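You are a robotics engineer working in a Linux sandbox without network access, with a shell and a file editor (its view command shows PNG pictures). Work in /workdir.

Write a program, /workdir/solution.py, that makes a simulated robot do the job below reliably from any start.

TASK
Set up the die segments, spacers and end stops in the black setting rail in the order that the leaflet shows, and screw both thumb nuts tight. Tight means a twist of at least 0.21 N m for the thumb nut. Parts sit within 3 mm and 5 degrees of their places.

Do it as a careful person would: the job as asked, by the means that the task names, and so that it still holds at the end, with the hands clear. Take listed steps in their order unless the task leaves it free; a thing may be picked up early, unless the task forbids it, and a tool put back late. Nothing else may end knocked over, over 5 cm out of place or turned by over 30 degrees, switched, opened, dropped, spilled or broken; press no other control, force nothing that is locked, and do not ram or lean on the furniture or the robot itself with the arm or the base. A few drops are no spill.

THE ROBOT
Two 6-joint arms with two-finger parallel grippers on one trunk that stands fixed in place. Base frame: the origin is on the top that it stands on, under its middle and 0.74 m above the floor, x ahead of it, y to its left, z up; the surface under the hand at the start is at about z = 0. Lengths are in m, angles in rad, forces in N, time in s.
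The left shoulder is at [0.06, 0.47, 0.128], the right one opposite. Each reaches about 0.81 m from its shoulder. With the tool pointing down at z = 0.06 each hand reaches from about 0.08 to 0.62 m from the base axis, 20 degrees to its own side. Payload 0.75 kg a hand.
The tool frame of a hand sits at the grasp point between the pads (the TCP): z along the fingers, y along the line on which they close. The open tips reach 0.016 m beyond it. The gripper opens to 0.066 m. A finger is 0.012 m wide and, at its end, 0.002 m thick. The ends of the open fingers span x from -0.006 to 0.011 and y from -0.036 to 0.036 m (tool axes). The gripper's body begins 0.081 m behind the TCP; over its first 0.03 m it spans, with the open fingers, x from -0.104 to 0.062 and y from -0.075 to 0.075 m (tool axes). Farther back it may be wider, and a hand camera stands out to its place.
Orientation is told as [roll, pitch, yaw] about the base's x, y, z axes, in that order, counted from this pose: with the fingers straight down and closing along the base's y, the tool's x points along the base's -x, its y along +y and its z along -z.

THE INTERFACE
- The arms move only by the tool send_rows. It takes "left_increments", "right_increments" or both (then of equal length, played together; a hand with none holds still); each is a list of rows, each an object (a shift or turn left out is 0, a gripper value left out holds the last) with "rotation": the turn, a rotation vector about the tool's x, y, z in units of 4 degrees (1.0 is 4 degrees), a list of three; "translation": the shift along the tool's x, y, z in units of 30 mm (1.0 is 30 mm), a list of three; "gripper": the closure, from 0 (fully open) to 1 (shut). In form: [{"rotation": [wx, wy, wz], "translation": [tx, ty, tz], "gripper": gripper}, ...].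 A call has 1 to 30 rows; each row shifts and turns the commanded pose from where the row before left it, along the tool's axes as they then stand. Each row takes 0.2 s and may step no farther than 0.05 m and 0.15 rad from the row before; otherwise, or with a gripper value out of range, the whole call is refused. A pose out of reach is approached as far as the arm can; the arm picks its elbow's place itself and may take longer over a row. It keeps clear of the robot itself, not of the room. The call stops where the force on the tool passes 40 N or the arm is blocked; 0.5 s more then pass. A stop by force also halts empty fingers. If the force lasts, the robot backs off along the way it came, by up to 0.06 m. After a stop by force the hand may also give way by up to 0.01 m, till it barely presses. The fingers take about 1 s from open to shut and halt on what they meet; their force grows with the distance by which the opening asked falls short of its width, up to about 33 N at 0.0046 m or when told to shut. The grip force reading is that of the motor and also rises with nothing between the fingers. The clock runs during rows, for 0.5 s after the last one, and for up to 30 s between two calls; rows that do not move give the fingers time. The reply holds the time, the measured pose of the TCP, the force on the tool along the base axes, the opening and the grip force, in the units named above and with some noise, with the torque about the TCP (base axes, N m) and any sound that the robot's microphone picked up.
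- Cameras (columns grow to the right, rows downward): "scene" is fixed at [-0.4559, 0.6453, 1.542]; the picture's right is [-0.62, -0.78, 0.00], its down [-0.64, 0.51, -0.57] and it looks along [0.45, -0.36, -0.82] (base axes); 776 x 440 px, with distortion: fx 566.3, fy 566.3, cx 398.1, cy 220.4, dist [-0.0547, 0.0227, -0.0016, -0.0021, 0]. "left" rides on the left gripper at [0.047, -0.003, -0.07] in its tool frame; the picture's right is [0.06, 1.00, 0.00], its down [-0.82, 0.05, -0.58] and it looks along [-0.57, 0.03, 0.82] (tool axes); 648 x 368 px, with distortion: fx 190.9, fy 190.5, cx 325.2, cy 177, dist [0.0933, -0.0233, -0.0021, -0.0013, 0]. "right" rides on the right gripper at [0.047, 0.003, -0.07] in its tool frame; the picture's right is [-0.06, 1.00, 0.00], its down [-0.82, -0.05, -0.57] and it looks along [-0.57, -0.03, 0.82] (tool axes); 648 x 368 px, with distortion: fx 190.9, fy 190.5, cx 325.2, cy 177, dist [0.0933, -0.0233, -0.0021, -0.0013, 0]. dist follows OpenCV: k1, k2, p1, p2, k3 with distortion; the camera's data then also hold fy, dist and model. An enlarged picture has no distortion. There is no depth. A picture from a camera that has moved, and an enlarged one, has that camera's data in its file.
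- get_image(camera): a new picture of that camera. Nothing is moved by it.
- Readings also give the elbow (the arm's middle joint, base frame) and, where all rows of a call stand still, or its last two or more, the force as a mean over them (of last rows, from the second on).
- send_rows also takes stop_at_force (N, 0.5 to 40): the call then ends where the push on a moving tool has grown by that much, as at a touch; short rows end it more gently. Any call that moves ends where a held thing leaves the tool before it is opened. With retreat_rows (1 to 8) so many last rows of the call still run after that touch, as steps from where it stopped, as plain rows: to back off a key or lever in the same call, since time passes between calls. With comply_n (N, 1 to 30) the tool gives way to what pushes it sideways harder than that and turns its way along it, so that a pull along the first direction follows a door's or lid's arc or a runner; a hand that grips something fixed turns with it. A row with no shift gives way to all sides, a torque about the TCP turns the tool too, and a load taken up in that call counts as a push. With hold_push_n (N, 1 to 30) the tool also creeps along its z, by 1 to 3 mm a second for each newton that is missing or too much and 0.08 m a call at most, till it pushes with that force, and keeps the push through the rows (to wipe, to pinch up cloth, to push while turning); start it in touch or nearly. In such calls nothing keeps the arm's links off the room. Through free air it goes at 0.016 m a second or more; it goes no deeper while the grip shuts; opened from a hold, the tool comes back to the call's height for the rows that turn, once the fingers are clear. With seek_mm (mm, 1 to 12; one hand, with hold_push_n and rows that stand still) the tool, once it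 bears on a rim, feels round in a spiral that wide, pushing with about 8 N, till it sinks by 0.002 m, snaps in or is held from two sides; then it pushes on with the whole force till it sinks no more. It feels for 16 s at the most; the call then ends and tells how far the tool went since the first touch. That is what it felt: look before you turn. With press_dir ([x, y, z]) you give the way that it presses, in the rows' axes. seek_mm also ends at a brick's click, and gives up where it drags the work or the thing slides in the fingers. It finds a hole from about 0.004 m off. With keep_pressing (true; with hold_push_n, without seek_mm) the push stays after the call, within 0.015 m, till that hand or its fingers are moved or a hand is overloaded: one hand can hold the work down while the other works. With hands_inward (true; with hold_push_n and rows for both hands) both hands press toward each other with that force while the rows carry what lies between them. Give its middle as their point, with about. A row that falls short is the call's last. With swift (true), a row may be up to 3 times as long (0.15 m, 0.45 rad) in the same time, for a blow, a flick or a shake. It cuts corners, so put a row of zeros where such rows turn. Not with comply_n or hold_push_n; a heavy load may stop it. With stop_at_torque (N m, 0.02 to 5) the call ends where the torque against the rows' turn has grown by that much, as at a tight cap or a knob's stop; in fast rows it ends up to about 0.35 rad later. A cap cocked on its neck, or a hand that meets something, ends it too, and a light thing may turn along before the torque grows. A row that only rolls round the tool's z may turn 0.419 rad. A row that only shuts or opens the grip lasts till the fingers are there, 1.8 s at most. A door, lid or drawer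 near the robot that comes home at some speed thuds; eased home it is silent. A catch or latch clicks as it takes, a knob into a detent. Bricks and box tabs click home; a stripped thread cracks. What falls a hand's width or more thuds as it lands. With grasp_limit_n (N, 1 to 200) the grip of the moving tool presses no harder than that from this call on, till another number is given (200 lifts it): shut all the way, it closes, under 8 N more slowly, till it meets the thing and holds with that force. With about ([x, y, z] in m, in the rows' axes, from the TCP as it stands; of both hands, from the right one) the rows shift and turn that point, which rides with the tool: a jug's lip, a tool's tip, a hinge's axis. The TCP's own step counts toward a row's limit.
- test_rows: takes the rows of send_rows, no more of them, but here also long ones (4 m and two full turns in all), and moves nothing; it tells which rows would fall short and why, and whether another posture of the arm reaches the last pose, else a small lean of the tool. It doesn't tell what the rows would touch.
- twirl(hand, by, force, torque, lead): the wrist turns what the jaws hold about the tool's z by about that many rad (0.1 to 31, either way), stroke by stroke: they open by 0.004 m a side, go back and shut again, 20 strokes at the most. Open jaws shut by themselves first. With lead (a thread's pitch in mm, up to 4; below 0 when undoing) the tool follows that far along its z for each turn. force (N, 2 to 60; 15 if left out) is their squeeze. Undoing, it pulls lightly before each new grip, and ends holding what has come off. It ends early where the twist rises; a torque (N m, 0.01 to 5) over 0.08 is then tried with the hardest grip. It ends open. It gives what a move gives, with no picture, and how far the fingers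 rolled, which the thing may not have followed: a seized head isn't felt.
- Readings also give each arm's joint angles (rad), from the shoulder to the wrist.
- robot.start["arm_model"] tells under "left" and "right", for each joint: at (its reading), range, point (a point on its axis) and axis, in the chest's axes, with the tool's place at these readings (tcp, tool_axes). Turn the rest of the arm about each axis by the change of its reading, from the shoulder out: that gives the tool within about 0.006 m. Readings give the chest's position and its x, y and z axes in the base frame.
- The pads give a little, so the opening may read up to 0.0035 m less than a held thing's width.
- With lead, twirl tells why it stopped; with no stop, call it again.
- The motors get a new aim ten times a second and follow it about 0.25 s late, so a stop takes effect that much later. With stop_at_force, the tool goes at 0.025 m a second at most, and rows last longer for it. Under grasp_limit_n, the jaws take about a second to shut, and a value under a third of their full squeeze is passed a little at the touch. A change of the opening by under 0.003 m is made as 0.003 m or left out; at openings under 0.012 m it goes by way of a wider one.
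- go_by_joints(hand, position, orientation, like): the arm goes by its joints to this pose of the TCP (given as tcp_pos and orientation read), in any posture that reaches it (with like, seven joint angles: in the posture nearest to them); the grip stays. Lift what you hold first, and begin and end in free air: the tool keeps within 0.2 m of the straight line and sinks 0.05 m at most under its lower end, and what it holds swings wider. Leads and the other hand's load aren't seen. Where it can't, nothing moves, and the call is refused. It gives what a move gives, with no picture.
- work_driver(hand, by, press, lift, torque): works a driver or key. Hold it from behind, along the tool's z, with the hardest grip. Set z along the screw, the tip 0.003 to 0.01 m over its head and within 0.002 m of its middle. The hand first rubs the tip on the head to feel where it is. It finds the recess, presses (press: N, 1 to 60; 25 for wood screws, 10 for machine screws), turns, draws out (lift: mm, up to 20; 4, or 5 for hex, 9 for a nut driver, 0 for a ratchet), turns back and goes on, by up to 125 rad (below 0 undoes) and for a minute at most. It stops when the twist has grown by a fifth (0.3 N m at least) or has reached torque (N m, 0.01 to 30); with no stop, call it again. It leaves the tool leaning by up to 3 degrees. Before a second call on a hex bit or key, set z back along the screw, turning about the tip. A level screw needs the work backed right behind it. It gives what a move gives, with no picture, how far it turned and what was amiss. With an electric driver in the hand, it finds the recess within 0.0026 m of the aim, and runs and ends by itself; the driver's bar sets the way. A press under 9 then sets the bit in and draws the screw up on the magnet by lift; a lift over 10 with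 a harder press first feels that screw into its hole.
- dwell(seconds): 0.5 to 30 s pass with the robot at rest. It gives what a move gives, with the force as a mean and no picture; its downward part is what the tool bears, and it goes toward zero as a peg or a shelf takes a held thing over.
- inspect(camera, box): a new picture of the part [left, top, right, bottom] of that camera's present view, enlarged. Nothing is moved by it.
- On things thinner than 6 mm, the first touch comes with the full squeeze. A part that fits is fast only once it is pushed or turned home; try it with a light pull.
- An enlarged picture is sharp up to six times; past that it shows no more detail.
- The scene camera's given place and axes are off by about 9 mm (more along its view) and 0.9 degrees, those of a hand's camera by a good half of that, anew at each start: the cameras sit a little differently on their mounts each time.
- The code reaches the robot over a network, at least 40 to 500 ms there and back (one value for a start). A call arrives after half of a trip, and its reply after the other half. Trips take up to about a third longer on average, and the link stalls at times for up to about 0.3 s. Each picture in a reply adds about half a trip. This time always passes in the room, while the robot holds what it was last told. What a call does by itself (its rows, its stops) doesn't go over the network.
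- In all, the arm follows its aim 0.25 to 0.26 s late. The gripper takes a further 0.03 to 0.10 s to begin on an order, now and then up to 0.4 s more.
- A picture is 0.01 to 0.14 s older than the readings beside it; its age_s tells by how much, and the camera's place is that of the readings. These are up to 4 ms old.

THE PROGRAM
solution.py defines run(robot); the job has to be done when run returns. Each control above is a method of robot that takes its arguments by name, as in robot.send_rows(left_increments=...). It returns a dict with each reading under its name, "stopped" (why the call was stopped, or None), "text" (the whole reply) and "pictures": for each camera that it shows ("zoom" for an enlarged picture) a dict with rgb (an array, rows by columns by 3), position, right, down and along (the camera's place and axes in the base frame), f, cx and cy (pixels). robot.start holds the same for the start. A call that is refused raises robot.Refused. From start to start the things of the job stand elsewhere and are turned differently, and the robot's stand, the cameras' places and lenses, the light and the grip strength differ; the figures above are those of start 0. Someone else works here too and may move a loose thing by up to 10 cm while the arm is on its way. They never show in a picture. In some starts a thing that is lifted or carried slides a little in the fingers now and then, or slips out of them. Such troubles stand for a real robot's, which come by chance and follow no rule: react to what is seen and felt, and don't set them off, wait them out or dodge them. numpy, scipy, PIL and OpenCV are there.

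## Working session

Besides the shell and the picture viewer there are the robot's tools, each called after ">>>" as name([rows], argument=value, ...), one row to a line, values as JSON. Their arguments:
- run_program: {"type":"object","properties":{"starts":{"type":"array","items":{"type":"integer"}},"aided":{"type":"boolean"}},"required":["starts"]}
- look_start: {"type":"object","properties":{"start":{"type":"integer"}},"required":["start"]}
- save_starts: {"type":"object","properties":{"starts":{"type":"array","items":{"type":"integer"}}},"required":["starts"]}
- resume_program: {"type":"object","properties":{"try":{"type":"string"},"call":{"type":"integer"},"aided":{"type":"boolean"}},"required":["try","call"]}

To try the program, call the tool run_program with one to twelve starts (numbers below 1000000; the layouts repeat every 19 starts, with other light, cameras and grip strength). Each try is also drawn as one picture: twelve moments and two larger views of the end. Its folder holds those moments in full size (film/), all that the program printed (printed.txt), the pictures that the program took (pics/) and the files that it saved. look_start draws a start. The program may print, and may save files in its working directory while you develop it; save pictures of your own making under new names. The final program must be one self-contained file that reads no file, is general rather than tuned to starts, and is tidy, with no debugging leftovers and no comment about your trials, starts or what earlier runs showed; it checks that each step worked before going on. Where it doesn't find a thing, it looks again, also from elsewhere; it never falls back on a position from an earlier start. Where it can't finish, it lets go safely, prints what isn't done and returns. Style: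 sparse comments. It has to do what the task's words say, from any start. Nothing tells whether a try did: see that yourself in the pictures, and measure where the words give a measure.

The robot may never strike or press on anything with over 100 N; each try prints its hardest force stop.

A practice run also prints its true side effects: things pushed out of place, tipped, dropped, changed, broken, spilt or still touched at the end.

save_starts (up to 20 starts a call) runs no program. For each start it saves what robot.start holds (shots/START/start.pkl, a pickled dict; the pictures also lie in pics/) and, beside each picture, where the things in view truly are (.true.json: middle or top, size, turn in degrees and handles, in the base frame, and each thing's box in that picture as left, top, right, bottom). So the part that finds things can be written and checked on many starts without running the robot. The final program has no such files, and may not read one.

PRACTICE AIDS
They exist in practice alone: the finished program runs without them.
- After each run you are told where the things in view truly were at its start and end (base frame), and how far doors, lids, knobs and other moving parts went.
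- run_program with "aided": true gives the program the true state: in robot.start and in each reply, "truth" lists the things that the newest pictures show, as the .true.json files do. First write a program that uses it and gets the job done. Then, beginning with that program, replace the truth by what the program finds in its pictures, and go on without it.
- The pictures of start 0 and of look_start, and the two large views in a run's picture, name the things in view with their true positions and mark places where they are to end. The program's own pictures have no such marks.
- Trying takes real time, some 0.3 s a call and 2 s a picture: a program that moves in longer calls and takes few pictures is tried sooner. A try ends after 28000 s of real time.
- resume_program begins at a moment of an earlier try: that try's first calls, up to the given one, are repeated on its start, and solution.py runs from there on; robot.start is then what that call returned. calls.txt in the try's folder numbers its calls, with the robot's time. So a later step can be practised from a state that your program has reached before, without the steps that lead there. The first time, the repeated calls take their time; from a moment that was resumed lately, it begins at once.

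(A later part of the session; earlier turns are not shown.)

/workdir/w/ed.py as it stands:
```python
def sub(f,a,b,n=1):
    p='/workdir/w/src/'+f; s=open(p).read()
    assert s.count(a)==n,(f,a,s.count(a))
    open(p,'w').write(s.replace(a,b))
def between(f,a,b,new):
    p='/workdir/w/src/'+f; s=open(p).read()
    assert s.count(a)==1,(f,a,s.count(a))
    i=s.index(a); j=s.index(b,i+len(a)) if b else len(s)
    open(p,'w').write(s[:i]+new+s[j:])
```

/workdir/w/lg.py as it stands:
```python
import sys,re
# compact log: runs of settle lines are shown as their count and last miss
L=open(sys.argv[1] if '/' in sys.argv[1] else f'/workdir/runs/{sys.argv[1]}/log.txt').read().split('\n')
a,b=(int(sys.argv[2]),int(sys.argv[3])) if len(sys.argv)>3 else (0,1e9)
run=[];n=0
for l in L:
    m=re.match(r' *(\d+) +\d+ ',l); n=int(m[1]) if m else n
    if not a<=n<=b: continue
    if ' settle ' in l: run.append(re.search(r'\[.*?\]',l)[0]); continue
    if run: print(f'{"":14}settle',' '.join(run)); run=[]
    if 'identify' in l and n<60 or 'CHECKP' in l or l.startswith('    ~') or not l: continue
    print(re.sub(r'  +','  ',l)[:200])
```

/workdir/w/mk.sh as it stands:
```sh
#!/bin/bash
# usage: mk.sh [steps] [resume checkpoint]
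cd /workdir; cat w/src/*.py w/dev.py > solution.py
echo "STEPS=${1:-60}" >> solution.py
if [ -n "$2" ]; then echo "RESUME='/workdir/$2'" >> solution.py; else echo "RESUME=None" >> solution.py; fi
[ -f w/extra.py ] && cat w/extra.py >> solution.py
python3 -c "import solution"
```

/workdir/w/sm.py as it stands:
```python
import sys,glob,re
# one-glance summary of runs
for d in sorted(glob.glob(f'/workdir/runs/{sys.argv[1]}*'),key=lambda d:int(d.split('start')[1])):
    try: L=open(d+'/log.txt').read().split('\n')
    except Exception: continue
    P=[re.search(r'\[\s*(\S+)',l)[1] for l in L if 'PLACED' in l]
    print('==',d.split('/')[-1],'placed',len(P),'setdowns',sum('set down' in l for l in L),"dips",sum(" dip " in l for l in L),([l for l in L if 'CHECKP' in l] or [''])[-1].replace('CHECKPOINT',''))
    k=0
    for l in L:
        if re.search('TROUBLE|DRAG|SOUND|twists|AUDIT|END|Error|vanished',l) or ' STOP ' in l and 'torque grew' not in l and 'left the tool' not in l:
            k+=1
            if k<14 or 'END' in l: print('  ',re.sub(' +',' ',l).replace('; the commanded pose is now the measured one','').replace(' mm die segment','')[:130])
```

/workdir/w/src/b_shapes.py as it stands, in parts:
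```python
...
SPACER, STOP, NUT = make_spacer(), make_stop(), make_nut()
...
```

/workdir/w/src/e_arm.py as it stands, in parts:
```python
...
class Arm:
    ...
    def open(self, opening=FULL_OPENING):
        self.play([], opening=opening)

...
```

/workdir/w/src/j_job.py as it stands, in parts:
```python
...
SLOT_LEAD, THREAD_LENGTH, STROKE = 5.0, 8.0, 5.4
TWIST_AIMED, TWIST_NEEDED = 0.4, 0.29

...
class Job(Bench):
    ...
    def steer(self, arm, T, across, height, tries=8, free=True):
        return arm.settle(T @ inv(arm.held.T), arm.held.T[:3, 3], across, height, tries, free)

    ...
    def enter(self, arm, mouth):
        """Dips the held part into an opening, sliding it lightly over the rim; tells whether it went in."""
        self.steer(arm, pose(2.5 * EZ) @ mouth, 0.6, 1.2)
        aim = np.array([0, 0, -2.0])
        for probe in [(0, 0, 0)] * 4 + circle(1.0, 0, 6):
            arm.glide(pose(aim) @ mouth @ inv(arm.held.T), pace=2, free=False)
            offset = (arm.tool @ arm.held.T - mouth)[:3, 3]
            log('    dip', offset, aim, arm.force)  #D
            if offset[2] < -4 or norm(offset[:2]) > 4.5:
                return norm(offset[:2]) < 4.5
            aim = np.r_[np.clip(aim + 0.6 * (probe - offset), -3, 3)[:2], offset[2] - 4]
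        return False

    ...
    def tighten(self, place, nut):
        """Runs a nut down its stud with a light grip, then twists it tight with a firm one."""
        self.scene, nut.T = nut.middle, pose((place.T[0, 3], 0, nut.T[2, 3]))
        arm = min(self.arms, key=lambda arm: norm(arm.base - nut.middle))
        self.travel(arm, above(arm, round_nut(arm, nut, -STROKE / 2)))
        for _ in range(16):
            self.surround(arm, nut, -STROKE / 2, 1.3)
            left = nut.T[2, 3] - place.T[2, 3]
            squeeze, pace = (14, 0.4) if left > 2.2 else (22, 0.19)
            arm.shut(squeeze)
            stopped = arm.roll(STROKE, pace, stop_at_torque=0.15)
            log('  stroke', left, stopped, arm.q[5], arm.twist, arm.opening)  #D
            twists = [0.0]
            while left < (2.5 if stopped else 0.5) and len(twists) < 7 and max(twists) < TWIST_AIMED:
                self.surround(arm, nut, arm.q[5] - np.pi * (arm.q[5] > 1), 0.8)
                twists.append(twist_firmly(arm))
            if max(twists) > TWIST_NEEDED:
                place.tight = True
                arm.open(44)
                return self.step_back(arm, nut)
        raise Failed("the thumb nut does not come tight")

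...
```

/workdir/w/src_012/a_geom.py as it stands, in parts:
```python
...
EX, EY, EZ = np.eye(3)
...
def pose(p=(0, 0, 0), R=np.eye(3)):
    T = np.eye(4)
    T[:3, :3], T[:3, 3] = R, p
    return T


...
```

```bash
cd /workdir && python3 w/lg.py 018_start5 346 460 | cut -c1-170 | head -60; awk '$1>=310 && $1<=372' runs/018_start5/calls.log | grep send_rows | sed -E 's/q \[[^]]*, ([^],]*)\] c \[[^]]*, ([^],]*)\]/q5 \1 c5 \2/; s/left send_rows//' | awk '$0 !~ /w 4[34]/' | cut -c1-100
```

```text
 346  611  twists 0.13 0.11 0.16 0.07 0.06 0.02 opening 28.80
              settle [2.5 -0.3 0.7] [1. 0. -0.3] [-0.7 -0.4 0.2]
 351  615  nut thumb nut n 204 sup 0.92 moved [0.1 0.2 -0.] [-0. -0.1 -0.] at [-159.7 0.2 83.1]
 359  624  twists -0.01 -0.02 -0.01 0.07 0.11 0.16 0.27 opening 27.20
              settle [-1.7 -0.1 -0.4] [-0.3 0.7 1.2]
 363  627  nut thumb nut n 206 sup 0.94 moved [0.4 -0.2 0.3] [-0.2 -0.1 0.] at [-159.4 -0.2 83.4]
 371  635  twists 0.30 0.35 0.36 0.30 0.32 0.29 0.26 opening 28.20
              settle [0.5 1.2 0.9] [-0.2 -1.1 -0.7] [1.6 1.2 0.8] [-0.8 -0.6 -0.4]
 377  640  nut thumb nut n 206 sup 0.94 moved [0.2 -0.1 -0.2] [-0.1 -0.1 0.] at [-159.6 -0.1 83.1]
 385  648  twists 0.31 0.26 0.31 0.28 0.29 0.29 0.16 opening 28.60
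 388  651  refit thumb nut n 219 sup 0.87 moved [0.2 -0.3 0.1] [0.1 0.2 0.3] at [-159.6 -0.3 83.2]
 388  651 FILL yellow 40 mm die segment [-121.2 0. 13.] from [-27.8 -183.2 30.8] up [-0. 0. 1.]
 388  651  picking left cost 0.73 grip z [0. 0. -1.] y [0. 1. 0.]
 393  657  refit yellow 40 n 293 sup 0.96 moved [0. -0.6 -0.2] [0.3 0.6 -0.3] at [-27.8 -183.7 30.6]
              settle [1.3 -1.9 -1.1] [-0.7 -1.2 -0.3] [1.1 -0.6 1.2] [0.3 -0. 0.6]
 397  663  gripped 15.60 16.00
 399  665  held yellow 40 n 309 sup 0.94 moved [-0.5 0. 0.1] [-0.1 -0.1 -0.2] at [-29.5 -184.5 136.4]
 399  665  to [-121.2 0. 13.] [0. 0. 1.] True
 402  670  held yellow 40 n 290 sup 0.87 moved [-0.3 -0.1 0.5] [0. 0.6 0.] at [-114.1 0.5 118.8]
              settle [-1.8 0.9 -1.9] [1.1 1. 3.3] [0.2 -1.4 -5.6] [0.4 -1.4 -1.6] [0.3 -0.7 -0.2] [0.1 -0.8 -1.9] [-0.5 -0.9 -1.1] [0.7 0.6 2.7] [-0.5 -0.2 -0.2]
 411  680  dip [-0.1 -1.5 -4.3] [0. 0. -2.] [-3.8 3.6 -0.9]
              settle [-1. 1.6 0.8] [-0.2 1.6 0.8]
 417  687  refit yellow 40 n 215 sup 0.92 moved [-0.8 0.2 -0.5] [0.5 0.7 0.1] at [-121.8 0.2 43.]
 417  687  PLACED yellow 40 mm die segment [-0.6 0.2 -0.5]
 417  687 FILL yellow 15 mm die segment [-93.6 0. 13.] from [-378.8 -42.6 43.7] up [0. 0. 1.]
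 417  687  picking left cost 1.40 grip z [0. 0. -1.] y [0. 1. 0.]
 423  695  refit yellow 15 n 213 sup 0.86 moved [0.1 -0.5 0.] [0.2 -0.1 -0.5] at [-378.8 -43. 43.7]
              settle [-1.6 -1. -5.6] [-0.4 -0.3 -0.1] [0.3 1.1 0.2] [0.2 0.3 -0.4]
 427  700  gripped 15.60 16.00
 429  702  held yellow 15 n 230 sup 0.81 moved [0.4 -0.1 0.5] [0.5 -0.8 -0.1] at [-377.9 -42. 140.6]
 429  702  to [-93.6 0. 13.] [0. 0. 1.] True
 432  708  held yellow 15 n 229 sup 0.83 moved [-0.1 -0. 0.4] [0.1 0.2 0.3] at [-88.9 0.1 114.5]
              settle [1. 1.1 2.4] [-0.3 -0.1 -2.3] [-0.4 1.2 3.7] [-0.9 0.9 -0.2] [-0.2 -3.2 -3.4] [-0.4 -1.9 -2.] [-0.6 -0.9 0.4] [0.5 1.1 1.7] [0. 0.3 -0.1]
 441  718  dip [-0.4 0.3 -1.2] [0. 0. -2.] [4.1 -4. 2.1]
 442  720  dip [0.1 -1.6 -5.3] [0.2 -0.2 -5.2] [1.1 -1.7 2.5]
              settle [0.5 1.7 0.2]
 447  725  refit yellow 15 n 120 sup 0.75 moved [-0.1 -0.4 -0.5] [-0.3 0.5 0.2] at [-94.2 -0.4 43.]
 447  725  PLACED yellow 15 mm die segment [-0.6 -0.4 -0.5]
 449  731 END ['yellow 25 mm die segment', 'spacer', 'blue 25 mm die segment', 'blue 40 mm die segment', 'blue 15 mm die segment', 'spacer', 'green 15 mm die segment', 'g
310 576.5  [-155.47, 2.21, 95.13] q5 -2.7022 c5 -2.6953 w 27.6 21.4 F [-1.8, 2.2, 4.2]
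311 577.9  [-153.98, 0.21, 95.24] q5 -2.3516 c5 2.7047 w 27.6 20.7 F [-1.0, 0.5, -2.1]
317 583.7  [-156.97, 0.7, 93.94] q5 -2.351 c5 -2.3494 w 27.6 20.5 F [-2.5, 2.8, 4.5]
318 584.6  [-156.97, 0.67, 93.94] q5 -2.3429 c5 -2.3144 w 27.6 21.0 F [-0.1, -1.2, 7.1]
319 585.5  [-156.74, 0.56, 93.84] q5 -2.3104 c5 -2.2794 w 27.8 21.2 F [1.0, -2.3, 6.7]
320 586.5  [-156.51, 0.12, 93.84] q5 -2.2685 c5 -2.2444 w 28.0 21.5 F [1.7, -3.2, 7.2]
321 587.4  [-156.19, -0.1, 93.54] q5 -2.2332 c5 -2.2094 w 28.4 21.3 F [2.7, -4.9, 8.6]
322 588.3  [-156.08, -0.3, 93.55] q5 -2.2048 c5 -2.1744 w 28.4 20.6 F [-2.5, 1.1, 0.3]
323 589.2  [-155.77, -0.33, 93.54] q5 -2.1672 c5 -2.1394 w 28.6 20.9 F [-2.7, 1.5, 1.1]
324 590.1  [-155.56, -0.53, 93.44] q5 -2.1369 c5 -2.1044 w 28.8 20.8 F [-1.2, -0.6, 2.9]
331 597.3  [-156.08, -0.6, 94.34] q5 -2.1437 c5 -2.1361 w 28.8 20.6 F [-5.8, 5.9, -2.6]
332 598.2  [-155.88, -0.74, 94.44] q5 -2.1319 c5 -2.1011 w 28.8 21.0 F [-1.4, 1.3, -0.1]
333 599.1  [-155.59, -0.76, 94.24] q5 -2.0984 c5 -2.0661 w 29.0 21.2 F [-4.7, 4.3, -1.0]
334 600.0  [-155.09, -1.19, 94.65] q5 -2.0599 c5 -2.0311 w 29.2 21.9 F [-5.1, 6.4, -2.2]
335 600.9  [-154.7, -1.64, 94.66] q5 -2.016 c5 -1.9961 w 29.2 21.1 F [-6.4, 4.2, -0.6]
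340 605.8  [-157.39, -0.64, 92.94] q5 -2.0186 c5 -2.0165 w 29.2 21.3 F [7.1, -9.0, 0.4]
341 606.8  [-157.69, -0.61, 92.92] q5 -1.9975 c5 -1.9815 w 29.2 20.8 F [6.3, -7.6, 0.4]
342 607.7  [-158.1, -0.43, 93.02] q5 -1.9642 c5 -1.9465 w 29.2 21.0 F [4.6, -5.9, -0.2]
343 608.6  [-158.52, -0.27, 93.12] q5 -1.9235 c5 -1.9115 w 29.2 21.5 F [3.2, -5.1, -0.9]
344 609.5  [-158.93, -0.21, 93.22] q5 -1.8815 c5 -1.8765 w 29.2 20.8 F [4.2, -5.4, -0.7]
345 610.4  [-159.16, -0.2, 93.22] q5 -1.8548 c5 -1.8415 w 28.8 20.9 F [1.4, -1.1, 0.0]
346 611.3  [-159.39, -0.04, 93.31] q5 -1.813 c5 -1.8065 w 28.8 21.4 F [5.1, -4.4, 0.0]
352 617.1  [-156.13, -2.34, 94.3] q5 -1.8109 c5 -1.8129 w 28.2 21.1 F [-9.6, 10.3, -0.2]
353 618.0  [-155.87, -2.71, 94.3] q5 -1.7876 c5 -1.7779 w 27.8 20.9 F [-1.0, 1.0, 8.0]
354 618.9  [-155.71, -3.23, 94.19] q5 -1.7516 c5 -1.7429 w 27.6 21.0 F [-2.7, 1.2, 8.2]
355 619.8  [-155.46, -3.75, 94.1] q5 -1.7143 c5 -1.7079 w 27.4 20.9 F [-5.3, 5.9, 6.3]
356 620.7  [-155.2, -4.06, 94.01] q5 -1.6814 c5 -1.6729 w 27.2 21.3 F [-3.3, 1.6, 6.1]
357 621.7  [-155.15, -4.33, 94.01] q5 -1.6572 c5 -1.6379 w 27.2 21.2 F [-9.5, 8.8, 1.2]
358 622.6  [-154.9, -4.64, 93.92] q5 -1.6213 c5 -1.6029 w 27.2 20.7 F [-7.4, 5.8, 3.4]
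359 623.5  [-154.76, -5.02, 94.02] q5 -1.5931 c5 -1.5679 w 27.2 21.3 F [-12.7, 11.5, 0.2]
364 628.5  [-156.93, -2.72, 92.95] q5 -1.5944 c5 -1.5918 w 27.2 21.1 F [4.8, -7.8, -0.5]
365 629.5  [-157.04, -2.76, 93.06] q5 -1.5824 c5 -1.5568 w 27.2 21.0 F [5.3, -8.6, -0.4]
366 630.4  [-156.89, -2.97, 93.06] q5 -1.5475 c5 -1.5218 w 27.2 21.2 F [4.0, -6.2, 0.0]
367 631.3  [-157.04, -2.95, 93.16] q5 -1.5201 c5 -1.4868 w 27.6 20.9 F [4.3, -6.8, 0.0]
368 632.2  [-156.93, -3.27, 93.16] q5 -1.4777 c5 -1.4518 w 27.6 20.5 F [2.8, -6.5, -0.4]
369 633.1  [-156.8, -3.65, 93.17] q5 -1.4465 c5 -1.4168 w 27.8 21.3 F [4.2, -6.2, -0.6]
370 634.1  [-156.6, -4.36, 93.26] q5 -1.4063 c5 -1.3818 w 28.0 21.4 F [3.1, -7.3, 0.0]
371 635.0  [-156.57, -4.84, 93.27] q5 -1.3734 c5 -1.3468 w 28.2 21.2 F [0.4, -3.9, 0.9]
```

```bash
cd /workdir && cat > /tmp/e6.py <<'EOF'
exec(open('/workdir/w/ed.py').read())
sub('j_job.py','self.steer(arm, pose(2.5 * EZ) @ mouth, 0.6, 1.2)','self.steer(arm, pose(3 * EZ) @ mouth, 0.6 if arm.held.shape in (STOP, NUT) else 1.1, 1.8)')
sub('j_job.py','TWIST_AIMED, TWIST_NEEDED = 0.4, 0.29','TWIST_AIMED, TWIST_NEEDED = 0.38, 0.29')
sub('j_job.py','len(twists) < 7 and max','len(twists) < 6 and max')
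EOF
python3 /tmp/e6.py; w/mk.sh 120; for d in runs/01[1258]_*; do awk '$4=="send_rows"{for(i=1;i<=NF;i++) if($i=="w") print $(i+2)}' $d/calls.log | sort -n | tail -8 | head -1; done | tr '\n' ' '
```

```text
33.5 33.0 33.5 33.5 33.5 33.5 31.5 0.1 31.5 33.5 33.4 33.5 33.5 33.5 33.6 27.5 28.7 24.6 21.3 33.5 21.4 
```

>>> run_program(starts=[1,17,18,19,23,29,31,33], aided=true)

```text
start 1: the program ran to its end; ended at 947 s after 616 calls; force stops 0; side effects: none; picture: runs/019_start1/film.png
truly, at the start (base frame, m): end stop middle [0.268, 0.412, 0.047], turned -90.0 degrees; long yellow die segment middle [0.211, 0.398, 0.031], turned 29.0 degrees; short yellow die segment middle [0.267, 0.349, 0.044], turned -90.0 degrees; middle yellow die segment middle [0.265, 0.496, 0.031], turned 149.0 degrees; spacer block middle [0.222, 0.236, 0.022], turned 170.0 degrees; middle blue die segment middle [0.186, 0.003, 0.031], turned -140.0 degrees; long blue die segment middle [0.166, 0.294, 0.031], turned 131.0 degrees; short blue die segment middle [0.352, 0.371, 0.044], turned -90.0 degrees; spacer block middle [0.197, -0.24, 0.022], turned 53.0 degrees; short green die segment middle [0.267, -0.408, 0.044], turned -90.0 degrees; middle green die segment middle [0.191, -0.422, 0.031], turned -86.0 degrees; long green die segment middle [0.391, -0.194, 0.031], turned -168.0 degrees; end stop middle [0.268, -0.472, 0.047], turned -90.0 degrees; thumb nut middle [0.169, -0.129, 0.009], turned -138.0 degrees; thumb nut middle [0.253, -0.029, 0.009], turned 178.0 degrees; longest yellow die segment middle [0.352, 0.302, 0.044], turned -90.0 degrees
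truly, at the end (base frame, m): end stop middle [0.31, 0.13, 0.047], turned 90.0 degrees; long yellow die segment middle [0.31, 0.092, 0.044], turned -90.0 degrees; short yellow die segment middle [0.31, 0.065, 0.044], turned 90.0 degrees; middle yellow die segment middle [0.31, 0.045, 0.044], turned 90.0 degrees; spacer block middle [0.31, 0.022, 0.035], turned 90.0 degrees; middle blue die segment middle [0.31, 0.0, 0.044], turned 90.0 degrees; long blue die segment middle [0.31, -0.033, 0.044], turned 90.0 degrees; short blue die segment middle [0.31, -0.06, 0.044], turned -90.0 degrees; spacer block middle [0.31, -0.079, 0.035], turned 90.0 degrees; short green die segment middle [0.31, -0.097, 0.044], turned -90.0 degrees; middle green die segment middle [0.31, -0.117, 0.044], turned 90.0 degrees; long green die segment middle [0.31, -0.15, 0.044], turned 90.0 degrees; end stop middle [0.31, -0.19, 0.047], turned -90.0 degrees; thumb nut middle [0.31, -0.19, 0.083], turned 165.0 degrees; thumb nut middle [0.31, 0.13, 0.083], turned 130.0 degrees; longest green die segment middle [0.353, -0.46, 0.044], turned -90.0 degrees

start 17: the program ran to its end; ended at 1389 s after 764 calls; force stops 1, the hardest at 45 N; side effects: none; picture: runs/019_start17/film.png
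truly, at the start (base frame, m): end stop middle [0.318, 0.412, 0.047], turned -90.0 degrees; long yellow die segment middle [0.469, 0.182, 0.031], turned 10.0 degrees; short yellow die segment middle [0.317, 0.349, 0.044], turned -90.0 degrees; middle yellow die segment middle [0.22, 0.075, 0.031], turned 55.0 degrees; spacer block middle [0.417, 0.517, 0.022], turned -93.0 degrees; middle blue die segment middle [0.29, -0.015, 0.031], turned 36.0 degrees; long blue die segment middle [0.256, 0.454, 0.031], turned -166.0 degrees; short blue die segment middle [0.403, 0.371, 0.044], turned -90.0 degrees; spacer block middle [0.26, -0.11, 0.01], turned 37.0 degrees; short green die segment middle [0.317, -0.408, 0.044], turned -90.0 degrees; middle green die segment middle [0.39, -0.541, 0.031], turned 72.0 degrees; long green die segment middle [0.267, -0.547, 0.031], turned -24.0 degrees; end stop middle [0.318, -0.472, 0.047], turned -90.0 degrees; thumb nut middle [0.436, 0.093, 0.009], turned -138.0 degrees; thumb nut middle [0.469, -0.22, 0.009], turned 84.0 degrees; longest yellow die segment middle [0.402, 0.302, 0.044], turned -90.0 degrees
truly, at the end (base frame, m): end stop middle [0.36, 0.129, 0.047], turned -90.0 degrees; long yellow die segment middle [0.36, 0.091, 0.044], turned 90.0 degrees; short yellow die segment middle [0.36, 0.063, 0.044], turned -90.0 degrees; middle yellow die segment middle [0.36, 0.043, 0.044], turned 90.0 degrees; spacer block middle [0.36, 0.021, 0.035], turned -90.0 degrees; middle blue die segment middle [0.36, -0.002, 0.044], turned 90.0 degrees; long blue die segment middle [0.36, -0.034, 0.044], turned -90.0 degrees; short blue die segment middle [0.36, -0.062, 0.044], turned -90.0 degrees; spacer block middle [0.36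, -0.079, 0.035], turned 90.0 degrees; short green die segment middle [0.36, -0.096, 0.044], turned 90.0 degrees; middle green die segment middle [0.36, -0.116, 0.044], turned -90.0 degrees; long green die segment middle [0.36, -0.15, 0.044], turned -90.0 degrees; end stop middle [0.36, -0.189, 0.047], turned 90.0 degrees; thumb nut middle [0.36, 0.13, 0.083], turned 175.0 degrees; thumb nut middle [0.36, -0.19, 0.083], turned 124.0 degrees; longest green die segment middle [0.403, -0.46, 0.044], turned -90.0 degrees

start 18: the program ran to its end; ended at 903 s after 635 calls; force stops 0; side effects: none; picture: runs/019_start18/film.png
truly, at the start (base frame, m): end stop middle [0.317, 0.412, 0.047], turned -90.0 degrees; long yellow die segment middle [0.305, -0.048, 0.031], turned -138.0 degrees; short yellow die segment middle [0.317, 0.349, 0.044], turned -90.0 degrees; middle yellow die segment middle [0.268, 0.458, 0.031], turned -134.0 degrees; spacer block middle [0.451, 0.308, 0.022], turned -70.0 degrees; middle blue die segment middle [0.244, -0.079, 0.031], turned -178.0 degrees; long blue die segment middle [0.223, 0.271, 0.031], turned 104.0 degrees; short blue die segment middle [0.402, 0.371, 0.044], turned -90.0 degrees; spacer block middle [0.222, -0.2, 0.022], turned 94.0 degrees; short green die segment middle [0.318, -0.408, 0.044], turned -90.0 degrees; middle green die segment middle [0.43, -0.063, 0.031], turned -55.0 degrees; long green die segment middle [0.179, -0.037, 0.031], turned 80.0 degrees; end stop middle [0.318, -0.472, 0.047], turned -90.0 degrees; thumb nut middle [0.246, -0.021, 0.009], turned -77.0 degrees; thumb nut middle [0.083, -0.24, 0.009], turned 103.0 degrees; longest yellow die segment middle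 [0.402, 0.302, 0.044], turned -90.0 degrees
truly, at the end (base frame, m): end stop middle [0.36, 0.129, 0.047], turned -90.0 degrees; long yellow die segment middle [0.36, 0.091, 0.044], turned 90.0 degrees; short yellow die segment middle [0.36, 0.064, 0.044], turned -90.0 degrees; middle yellow die segment middle [0.36, 0.044, 0.044], turned 90.0 degrees; spacer block middle [0.36, 0.021, 0.035], turned 90.0 degrees; middle blue die segment middle [0.36, -0.001, 0.044], turned 90.0 degrees; long blue die segment middle [0.36, -0.034, 0.044], turned -90.0 degrees; short blue die segment middle [0.36, -0.061, 0.044], turned 90.0 degrees; spacer block middle [0.36, -0.079, 0.035], turned -90.0 degrees; short green die segment middle [0.36, -0.096, 0.044], turned 90.0 degrees; middle green die segment middle [0.36, -0.116, 0.044], turned -90.0 degrees; long green die segment middle [0.36, -0.149, 0.044], turned -89.0 degrees; end stop middle [0.36, -0.19, 0.047], turned -90.0 degrees; thumb nut middle [0.36, 0.13, 0.083], turned 23.0 degrees; thumb nut middle [0.36, -0.19, 0.083], turned 65.0 degrees; longest green die segment middle [0.403, -0.46, 0.044], turned -90.0 degrees

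start 19: the program ran to its end; ended at 1009 s after 711 calls; force stops 0; side effects: none; picture: runs/019_start19/film.png
truly, at the start (base frame, m): end stop middle [0.317, 0.412, 0.047], turned -90.0 degrees; long yellow die segment middle [0.273, -0.101, 0.031], turned 38.0 degrees; short yellow die segment middle [0.317, 0.349, 0.044], turned -90.0 degrees; middle yellow die segment middle [0.265, 0.246, 0.031], turned 120.0 degrees; spacer block middle [0.264, 0.383, 0.022], turned -1.0 degrees; middle blue die segment middle [0.352, -0.242, 0.027], turned 26.0 degrees; long blue die segment middle [0.285, 0.074, 0.031], turned -58.0 degrees; short blue die segment middle [0.402, 0.371, 0.044], turned -90.0 degrees; spacer block middle [0.462, -0.305, 0.022], turned 9.0 degrees; short green die segment middle [0.318, -0.408, 0.044], turned -90.0 degrees; middle green die segment middle [0.205, -0.038, 0.031], turned 46.0 degrees; long green die segment middle [0.446, -0.113, 0.013], turned -112.0 degrees; end stop middle [0.318, -0.472, 0.047], turned -90.0 degrees; thumb nut middle [0.133, 0.124, 0.009], turned -127.0 degrees; thumb nut middle [0.514, -0.208, 0.009], turned -59.0 degrees; longest yellow die segment middle [0.402, 0.302, 0.044], turned -90.0 degrees
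truly, at the end (base frame, m): end stop middle [0.36, 0.13, 0.047], turned -90.0 degrees; long yellow die segment middle [0.36, 0.092, 0.044], turned -90.0 degrees; short yellow die segment middle [0.36, 0.065, 0.044], turned -90.0 degrees; middle yellow die segment middle [0.36, 0.045, 0.044], turned 90.0 degrees; spacer block middle [0.36, 0.022, 0.035], turned -90.0 degrees; middle blue die segment middle [0.36, -0.002, 0.044], turned 90.0 degrees; long blue die segment middle [0.36, -0.035, 0.044], turned -90.0 degrees; short blue die segment middle [0.36, -0.062, 0.044], turned -90.0 degrees; spacer block middle [0.36, -0.08, 0.035], turned 90.0 degrees; short green die segment middle [0.36, -0.097, 0.044], turned -90.0 degrees; middle green die segment middle [0.36, -0.117, 0.044], turned 90.0 degrees; long green die segment middle [0.36, -0.15, 0.044], turned 90.0 degrees; end stop middle [0.36, -0.189, 0.047], turned 90.0 degrees; thumb nut middle [0.36, 0.13, 0.083], turned -145.0 degrees; thumb nut middle [0.36, -0.19, 0.083], turned -29.0 degrees; longest green die segment middle [0.403, -0.46, 0.044], turned -90.0 degrees

start 23: the program ran to its end; ended at 1148 s after 686 calls; force stops 1, the hardest at 40 N; side effects: none; picture: runs/019_start23/film.png
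truly, at the start (base frame, m): end stop middle [0.317, 0.412, 0.047], turned -90.0 degrees; long yellow die segment middle [0.41, 0.519, 0.031], turned 28.0 degrees; short yellow die segment middle [0.317, 0.349, 0.044], turned -90.0 degrees; middle yellow die segment middle [0.238, 0.409, 0.031], turned 94.0 degrees; spacer block middle [0.207, 0.173, 0.022], turned 128.0 degrees; middle blue die segment middle [0.413, 0.021, 0.031], turned -82.0 degrees; long blue die segment middle [0.467, 0.488, 0.031], turned 79.0 degrees; short blue die segment middle [0.402, 0.371, 0.044], turned -90.0 degrees; spacer block middle [0.36, -0.349, 0.026], turned 90.0 degrees; short green die segment middle [0.318, -0.408, 0.044], turned -90.0 degrees; middle green die segment middle [0.435, -0.168, 0.031], turned -166.0 degrees; long green die segment middle [0.237, -0.217, 0.031], turned 21.0 degrees; end stop middle [0.318, -0.472, 0.047], turned -90.0 degrees; thumb nut middle [0.29, -0.051, 0.009], turned 55.0 degrees; thumb nut middle [0.51, -0.399, 0.009], turned 13.0 degrees; longest yellow die segment middle [0.402, 0.302, 0.044], turned -90.0 degrees
truly, at the end (base frame, m): end stop middle [0.36, 0.13, 0.047], turned -90.0 degrees; long yellow die segment middle [0.36, 0.092, 0.044], turned -90.0 degrees; short yellow die segment middle [0.36, 0.064, 0.044], turned -90.0 degrees; middle yellow die segment middle [0.36, 0.044, 0.044], turned 90.0 degrees; spacer block middle [0.36, 0.022, 0.035], turned -90.0 degrees; middle blue die segment middle [0.36, -0.001, 0.044], turned -90.0 degrees; long blue die segment middle [0.36, -0.033, 0.044], turned 90.0 degrees; short blue die segment middle [0.36, -0.061, 0.044], turned 90.0 degrees; spacer block middle [0.36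, -0.078, 0.035], turned -90.0 degrees; short green die segment middle [0.36, -0.097, 0.044], turned 90.0 degrees; middle green die segment middle [0.36, -0.117, 0.044], turned 90.0 degrees; long green die segment middle [0.36, -0.15, 0.044], turned -90.0 degrees; end stop middle [0.36, -0.189, 0.047], turned 89.0 degrees; thumb nut middle [0.36, 0.13, 0.083], turned 94.0 degrees; thumb nut middle [0.36, -0.19, 0.083], turned 87.0 degrees; longest green die segment middle [0.403, -0.46, 0.044], turned -90.0 degrees

start 29: the program ran to its end; ended at 1121 s after 713 calls; force stops 0; side effects: none; picture: runs/019_start29/film.png
truly, at the start (base frame, m): end stop middle [0.267, 0.462, 0.047], turned -90.0 degrees; long yellow die segment middle [0.265, 0.168, 0.031], turned 180.0 degrees; short yellow die segment middle [0.267, 0.399, 0.044], turned -90.0 degrees; middle yellow die segment middle [0.156, 0.256, 0.031], turned -14.0 degrees; spacer block middle [0.302, 0.52, 0.022], turned 48.0 degrees; middle blue die segment middle [0.116, -0.139, 0.031], turned 31.0 degrees; long blue die segment middle [0.377, -0.015, 0.031], turned 10.0 degrees; short blue die segment middle [0.352, 0.421, 0.044], turned -90.0 degrees; spacer block middle [0.137, -0.214, 0.022], turned 49.0 degrees; short green die segment middle [0.268, -0.358, 0.044], turned -90.0 degrees; middle green die segment middle [0.168, -0.152, 0.031], turned 27.0 degrees; long green die segment middle [0.413, -0.077, 0.013], turned -95.0 degrees; end stop middle [0.268, -0.422, 0.047], turned -90.0 degrees; thumb nut middle [0.171, 0.098, 0.009], turned -22.0 degrees; thumb nut middle [0.377, 0.173, 0.009], turned 16.0 degrees; longest blue die segment middle [0.353, -0.287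, 0.044], turned -90.0 degrees
truly, at the end (base frame, m): end stop middle [0.31, 0.18, 0.047], turned -90.0 degrees; long yellow die segment middle [0.31, 0.142, 0.044], turned -90.0 degrees; short yellow die segment middle [0.31, 0.115, 0.044], turned -90.0 degrees; middle yellow die segment middle [0.31, 0.095, 0.044], turned -90.0 degrees; spacer block middle [0.31, 0.071, 0.035], turned 90.0 degrees; middle blue die segment middle [0.31, 0.049, 0.044], turned 90.0 degrees; long blue die segment middle [0.31, 0.016, 0.044], turned 90.0 degrees; short blue die segment middle [0.31, -0.011, 0.044], turned -90.0 degrees; spacer block middle [0.31, -0.029, 0.035], turned 89.0 degrees; short green die segment middle [0.31, -0.047, 0.044], turned 90.0 degrees; middle green die segment middle [0.31, -0.067, 0.044], turned -90.0 degrees; long green die segment middle [0.31, -0.1, 0.044], turned 90.0 degrees; end stop middle [0.31, -0.14, 0.047], turned -90.0 degrees; thumb nut middle [0.31, -0.14, 0.083], turned -159.0 degrees; thumb nut middle [0.31, 0.18, 0.083], turned -130.0 degrees; longest green die segment middle [0.353, -0.41, 0.044], turned -90.0 degrees

start 31: the program ran to its end; ended at 1412 s after 747 calls; force stops 0; side effects: none; picture: runs/019_start31/film.png
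truly, at the start (base frame, m): end stop middle [0.317, 0.412, 0.047], turned -90.0 degrees; long yellow die segment middle [0.379, 0.508, 0.031], turned 148.0 degrees; short yellow die segment middle [0.317, 0.349, 0.044], turned -90.0 degrees; middle yellow die segment middle [0.272, -0.025, 0.031], turned -137.0 degrees; spacer block middle [0.237, 0.36, 0.022], turned -120.0 degrees; middle blue die segment middle [0.429, -0.063, 0.031], turned 93.0 degrees; long blue die segment middle [0.263, 0.089, 0.012], turned 90.0 degrees; short blue die segment middle [0.402, 0.371, 0.044], turned -90.0 degrees; spacer block middle [0.263, -0.172, 0.01], turned 73.0 degrees; short green die segment middle [0.318, -0.408, 0.044], turned -90.0 degrees; middle green die segment middle [0.267, -0.226, 0.031], turned 45.0 degrees; long green die segment middle [0.183, -0.014, 0.031], turned 127.0 degrees; end stop middle [0.318, -0.472, 0.047], turned -90.0 degrees; thumb nut middle [0.192, -0.139, 0.009], turned -111.0 degrees; thumb nut middle [0.261, -0.127, 0.009], turned -24.0 degrees; longest blue die segment middle [0.403, -0.337, 0.044], turned -90.0 degrees
truly, at the end (base frame, m): end stop middle [0.36, 0.13, 0.047], turned -90.0 degrees; long yellow die segment middle [0.36, 0.092, 0.044], turned 90.0 degrees; short yellow die segment middle [0.36, 0.064, 0.044], turned -90.0 degrees; middle yellow die segment middle [0.36, 0.044, 0.044], turned -90.0 degrees; spacer block middle [0.36, 0.022, 0.035], turned -90.0 degrees; middle blue die segment middle [0.36, -0.001, 0.044], turned 90.0 degrees; long blue die segment middle [0.36, -0.033, 0.044], turned -90.0 degrees; short blue die segment middle [0.36, -0.061, 0.044], turned -90.0 degrees; spacer block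 middle [0.36, -0.078, 0.035], turned 90.0 degrees; short green die segment middle [0.36, -0.096, 0.044], turned -90.0 degrees; middle green die segment middle [0.36, -0.117, 0.044], turned -90.0 degrees; long green die segment middle [0.36, -0.149, 0.044], turned -90.0 degrees; end stop middle [0.36, -0.19, 0.047], turned 90.0 degrees; thumb nut middle [0.36, -0.19, 0.083], turned -114.0 degrees; thumb nut middle [0.36, 0.13, 0.083], turned -34.0 degrees; longest green die segment middle [0.403, -0.46, 0.044], turned -90.0 degrees

start 33: the program ran to its end; ended at 951 s after 650 calls; force stops 0; side effects: none; picture: runs/019_start33/film.png
truly, at the start (base frame, m): end stop middle [0.267, 0.462, 0.047], turned -90.0 degrees; long yellow die segment middle [0.422, 0.04, 0.031], turned -178.0 degrees; short yellow die segment middle [0.267, 0.399, 0.044], turned -90.0 degrees; middle yellow die segment middle [0.423, 0.327, 0.031], turned -90.0 degrees; spacer block middle [0.165, 0.359, 0.022], turned -87.0 degrees; middle blue die segment middle [0.177, -0.123, 0.031], turned 159.0 degrees; long blue die segment middle [0.401, 0.163, 0.031], turned -16.0 degrees; short blue die segment middle [0.352, 0.421, 0.044], turned -90.0 degrees; spacer block middle [0.365, -0.174, 0.01], turned -123.0 degrees; short green die segment middle [0.268, -0.358, 0.044], turned -90.0 degrees; middle green die segment middle [0.163, -0.071, 0.031], turned -30.0 degrees; long green die segment middle [0.136, 0.06, 0.031], turned -15.0 degrees; end stop middle [0.268, -0.422, 0.047], turned -90.0 degrees; thumb nut middle [0.181, 0.158, 0.009], turned 127.0 degrees; thumb nut middle [0.239, -0.039, 0.009], turned -58.0 degrees; longest blue die segment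 middle [0.353, -0.287, 0.044], turned -90.0 degrees
truly, at the end (base frame, m): end stop middle [0.31, 0.18, 0.047], turned -90.0 degrees; long yellow die segment middle [0.31, 0.142, 0.044], turned -90.0 degrees; short yellow die segment middle [0.31, 0.115, 0.044], turned -90.0 degrees; middle yellow die segment middle [0.31, 0.095, 0.044], turned -90.0 degrees; spacer block middle [0.31, 0.072, 0.035], turned 90.0 degrees; middle blue die segment middle [0.31, 0.049, 0.044], turned 90.0 degrees; long blue die segment middle [0.31, 0.016, 0.044], turned -90.0 degrees; short blue die segment middle [0.31, -0.011, 0.044], turned -90.0 degrees; spacer block middle [0.31, -0.029, 0.035], turned -90.0 degrees; short green die segment middle [0.31, -0.047, 0.044], turned -90.0 degrees; middle green die segment middle [0.31, -0.067, 0.044], turned -90.0 degrees; long green die segment middle [0.31, -0.101, 0.044], turned 90.0 degrees; end stop middle [0.31, -0.14, 0.047], turned -90.0 degrees; thumb nut middle [0.31, 0.18, 0.083], turned 108.0 degrees; thumb nut middle [0.31, -0.14, 0.083], turned -91.0 degrees; longest green die segment middle [0.353, -0.41, 0.044], turned -90.0 degrees
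```

```bash
cd /workdir; python3 w/sm.py 019
```

```text
== 019_start1 placed 15 setdowns 1 dips 32  601   919  real 782 cpu 48
    165 299 twists 0.40 0.51 opening 27.40
    598 916 twists 0.44 0.56 opening 26.90
    615 942 AUDIT [-0.1 0.6 -0.9 -0.4 -1.1 -0.9 -0.7 -1.2 -1.1 -0.6 0.1 0. -0.6 0.5 -0.]
    616 946 END []
== 019_start17 placed 17 setdowns 0 dips 80  749  1355  real 964 cpu 57
    183 374 twists 0.30 0.32 0.38 0.43 opening 26.90
    491 880 STOP send_rows stopped in row 5 (right hand): the force on the tool passed its limit at 45 N (the readings are from after
    491 880 TROUBLE the right arm: stopped in row 5 (right hand): the force on the tool passed its limit at 45 N (the readings are fr
    746 1352 twists 0.41 0.49 opening 26.90
    763 1383 AUDIT [1.1 0.3 0.8 0.8 -0.2 -0.1 0.3 0.3 -0.6 -0.3 -0.7 -0.5 0.2 -0.5 0.]
    764 1389 END []
== 019_start18 placed 15 setdowns 0 dips 54  620   877  real 800 cpu 48
    188 305 twists 0.33 0.43 opening 27.10
    617 875 twists 0.38 0.43 opening 27.10
    634 898 AUDIT [-0.9 -1.5 -1. -1.5 -1.6 -1.3 -0.7 -1. -1.5 -1. -0.9 -0.6 -0.6 0. -0.2]
    635 902 END []
== 019_start19 placed 15 setdowns 3 dips 35  696   982  real 854 cpu 93
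    185 325 twists 0.41 0.46 opening 27.60
    334 516 TROUBLE the blue 25 is not where it was
    693 979 twists 0.41 0.43 opening 27.40
    710 1004 AUDIT [-0.4 0.2 -0.7 -0.6 -1.4 -1.2 0.8 0.3 0.1 0.5 0.5 0.5 -0.1 -0.8 -0.]
    711 1008 END []
== 019_start23 placed 16 setdowns 1 dips 42  671  1118  real 973 cpu 136
    178 395 twists 0.36 0.40 opening 27.00
    333 607 STOP send_rows stopped in row 4 (left hand): the force on the tool passed its limit at 40 N (the readings are from after 
    333 607 TROUBLE the left arm: stopped in row 4 (left hand): the force on the tool passed its limit at 40 N (the readings are from
    668 1116 twists 0.24 0.29 0.38 0.42 opening 27.00
    685 1143 AUDIT [0.1 0.2 -0.6 -0.9 -0.8 -1. -1.3 -1.1 -1.3 -1.4 -0.6 -0.6 -0.2 -0.6 0.1]
    686 1148 END []
== 019_start29 placed 16 setdowns 2 dips 60  698  1090  real 935 cpu 65
    192 341 twists 0.20 0.30 0.37 0.41 opening 27.40
    695 1087 twists 0.23 0.34 0.37 0.39 opening 27.00
    712 1116 AUDIT [-0.6 0. -1. -1.4 -0.8 0.1 -0.2 -0.9 -1. -1. -0.2 -0.9 -0. -0. 0.2]
    713 1121 END []
== 019_start31 placed 18 setdowns 2 dips 35  731  1376  real 972 cpu 61
    88 204 TROUBLE the thumb nut is not where it was
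    182 398 twists 0.43 0.50 opening 27.20
    698 1318 twists 0.32 0.38 0.40 opening 27.20
    715 1350 AUDIT [-0.3 0. -0.1 -0.1 -0.7 -0.9 -0.8 -0.9 -1.3 -1.2 -1.4 -1.7 -0.6 -0. -0.]
    746 1406 AUDIT [-0.3 -0.1 -0.1 -0.1 -0.9 -0.8 -0.7 -0.8 -1.2 -1.1 -1.3 -0.1 -0.1 0.2 0.1]
    747 1412 END []
== 019_start33 placed 18 setdowns 1 dips 31  635   920  real 846 cpu 65
    156 275 twists 0.16 0.24 0.35 0.41 0.43 opening 27.00
    632 918 twists 0.46 0.56 opening 27.00
    649 946 AUDIT [-0.3 0.3 -0.8 -0.7 -0.9 -1.1 -0.4 -0.2 -0.7 -0.2 0.1 -0.3 0.9 0.8 0.1]
    650 950 END []
```

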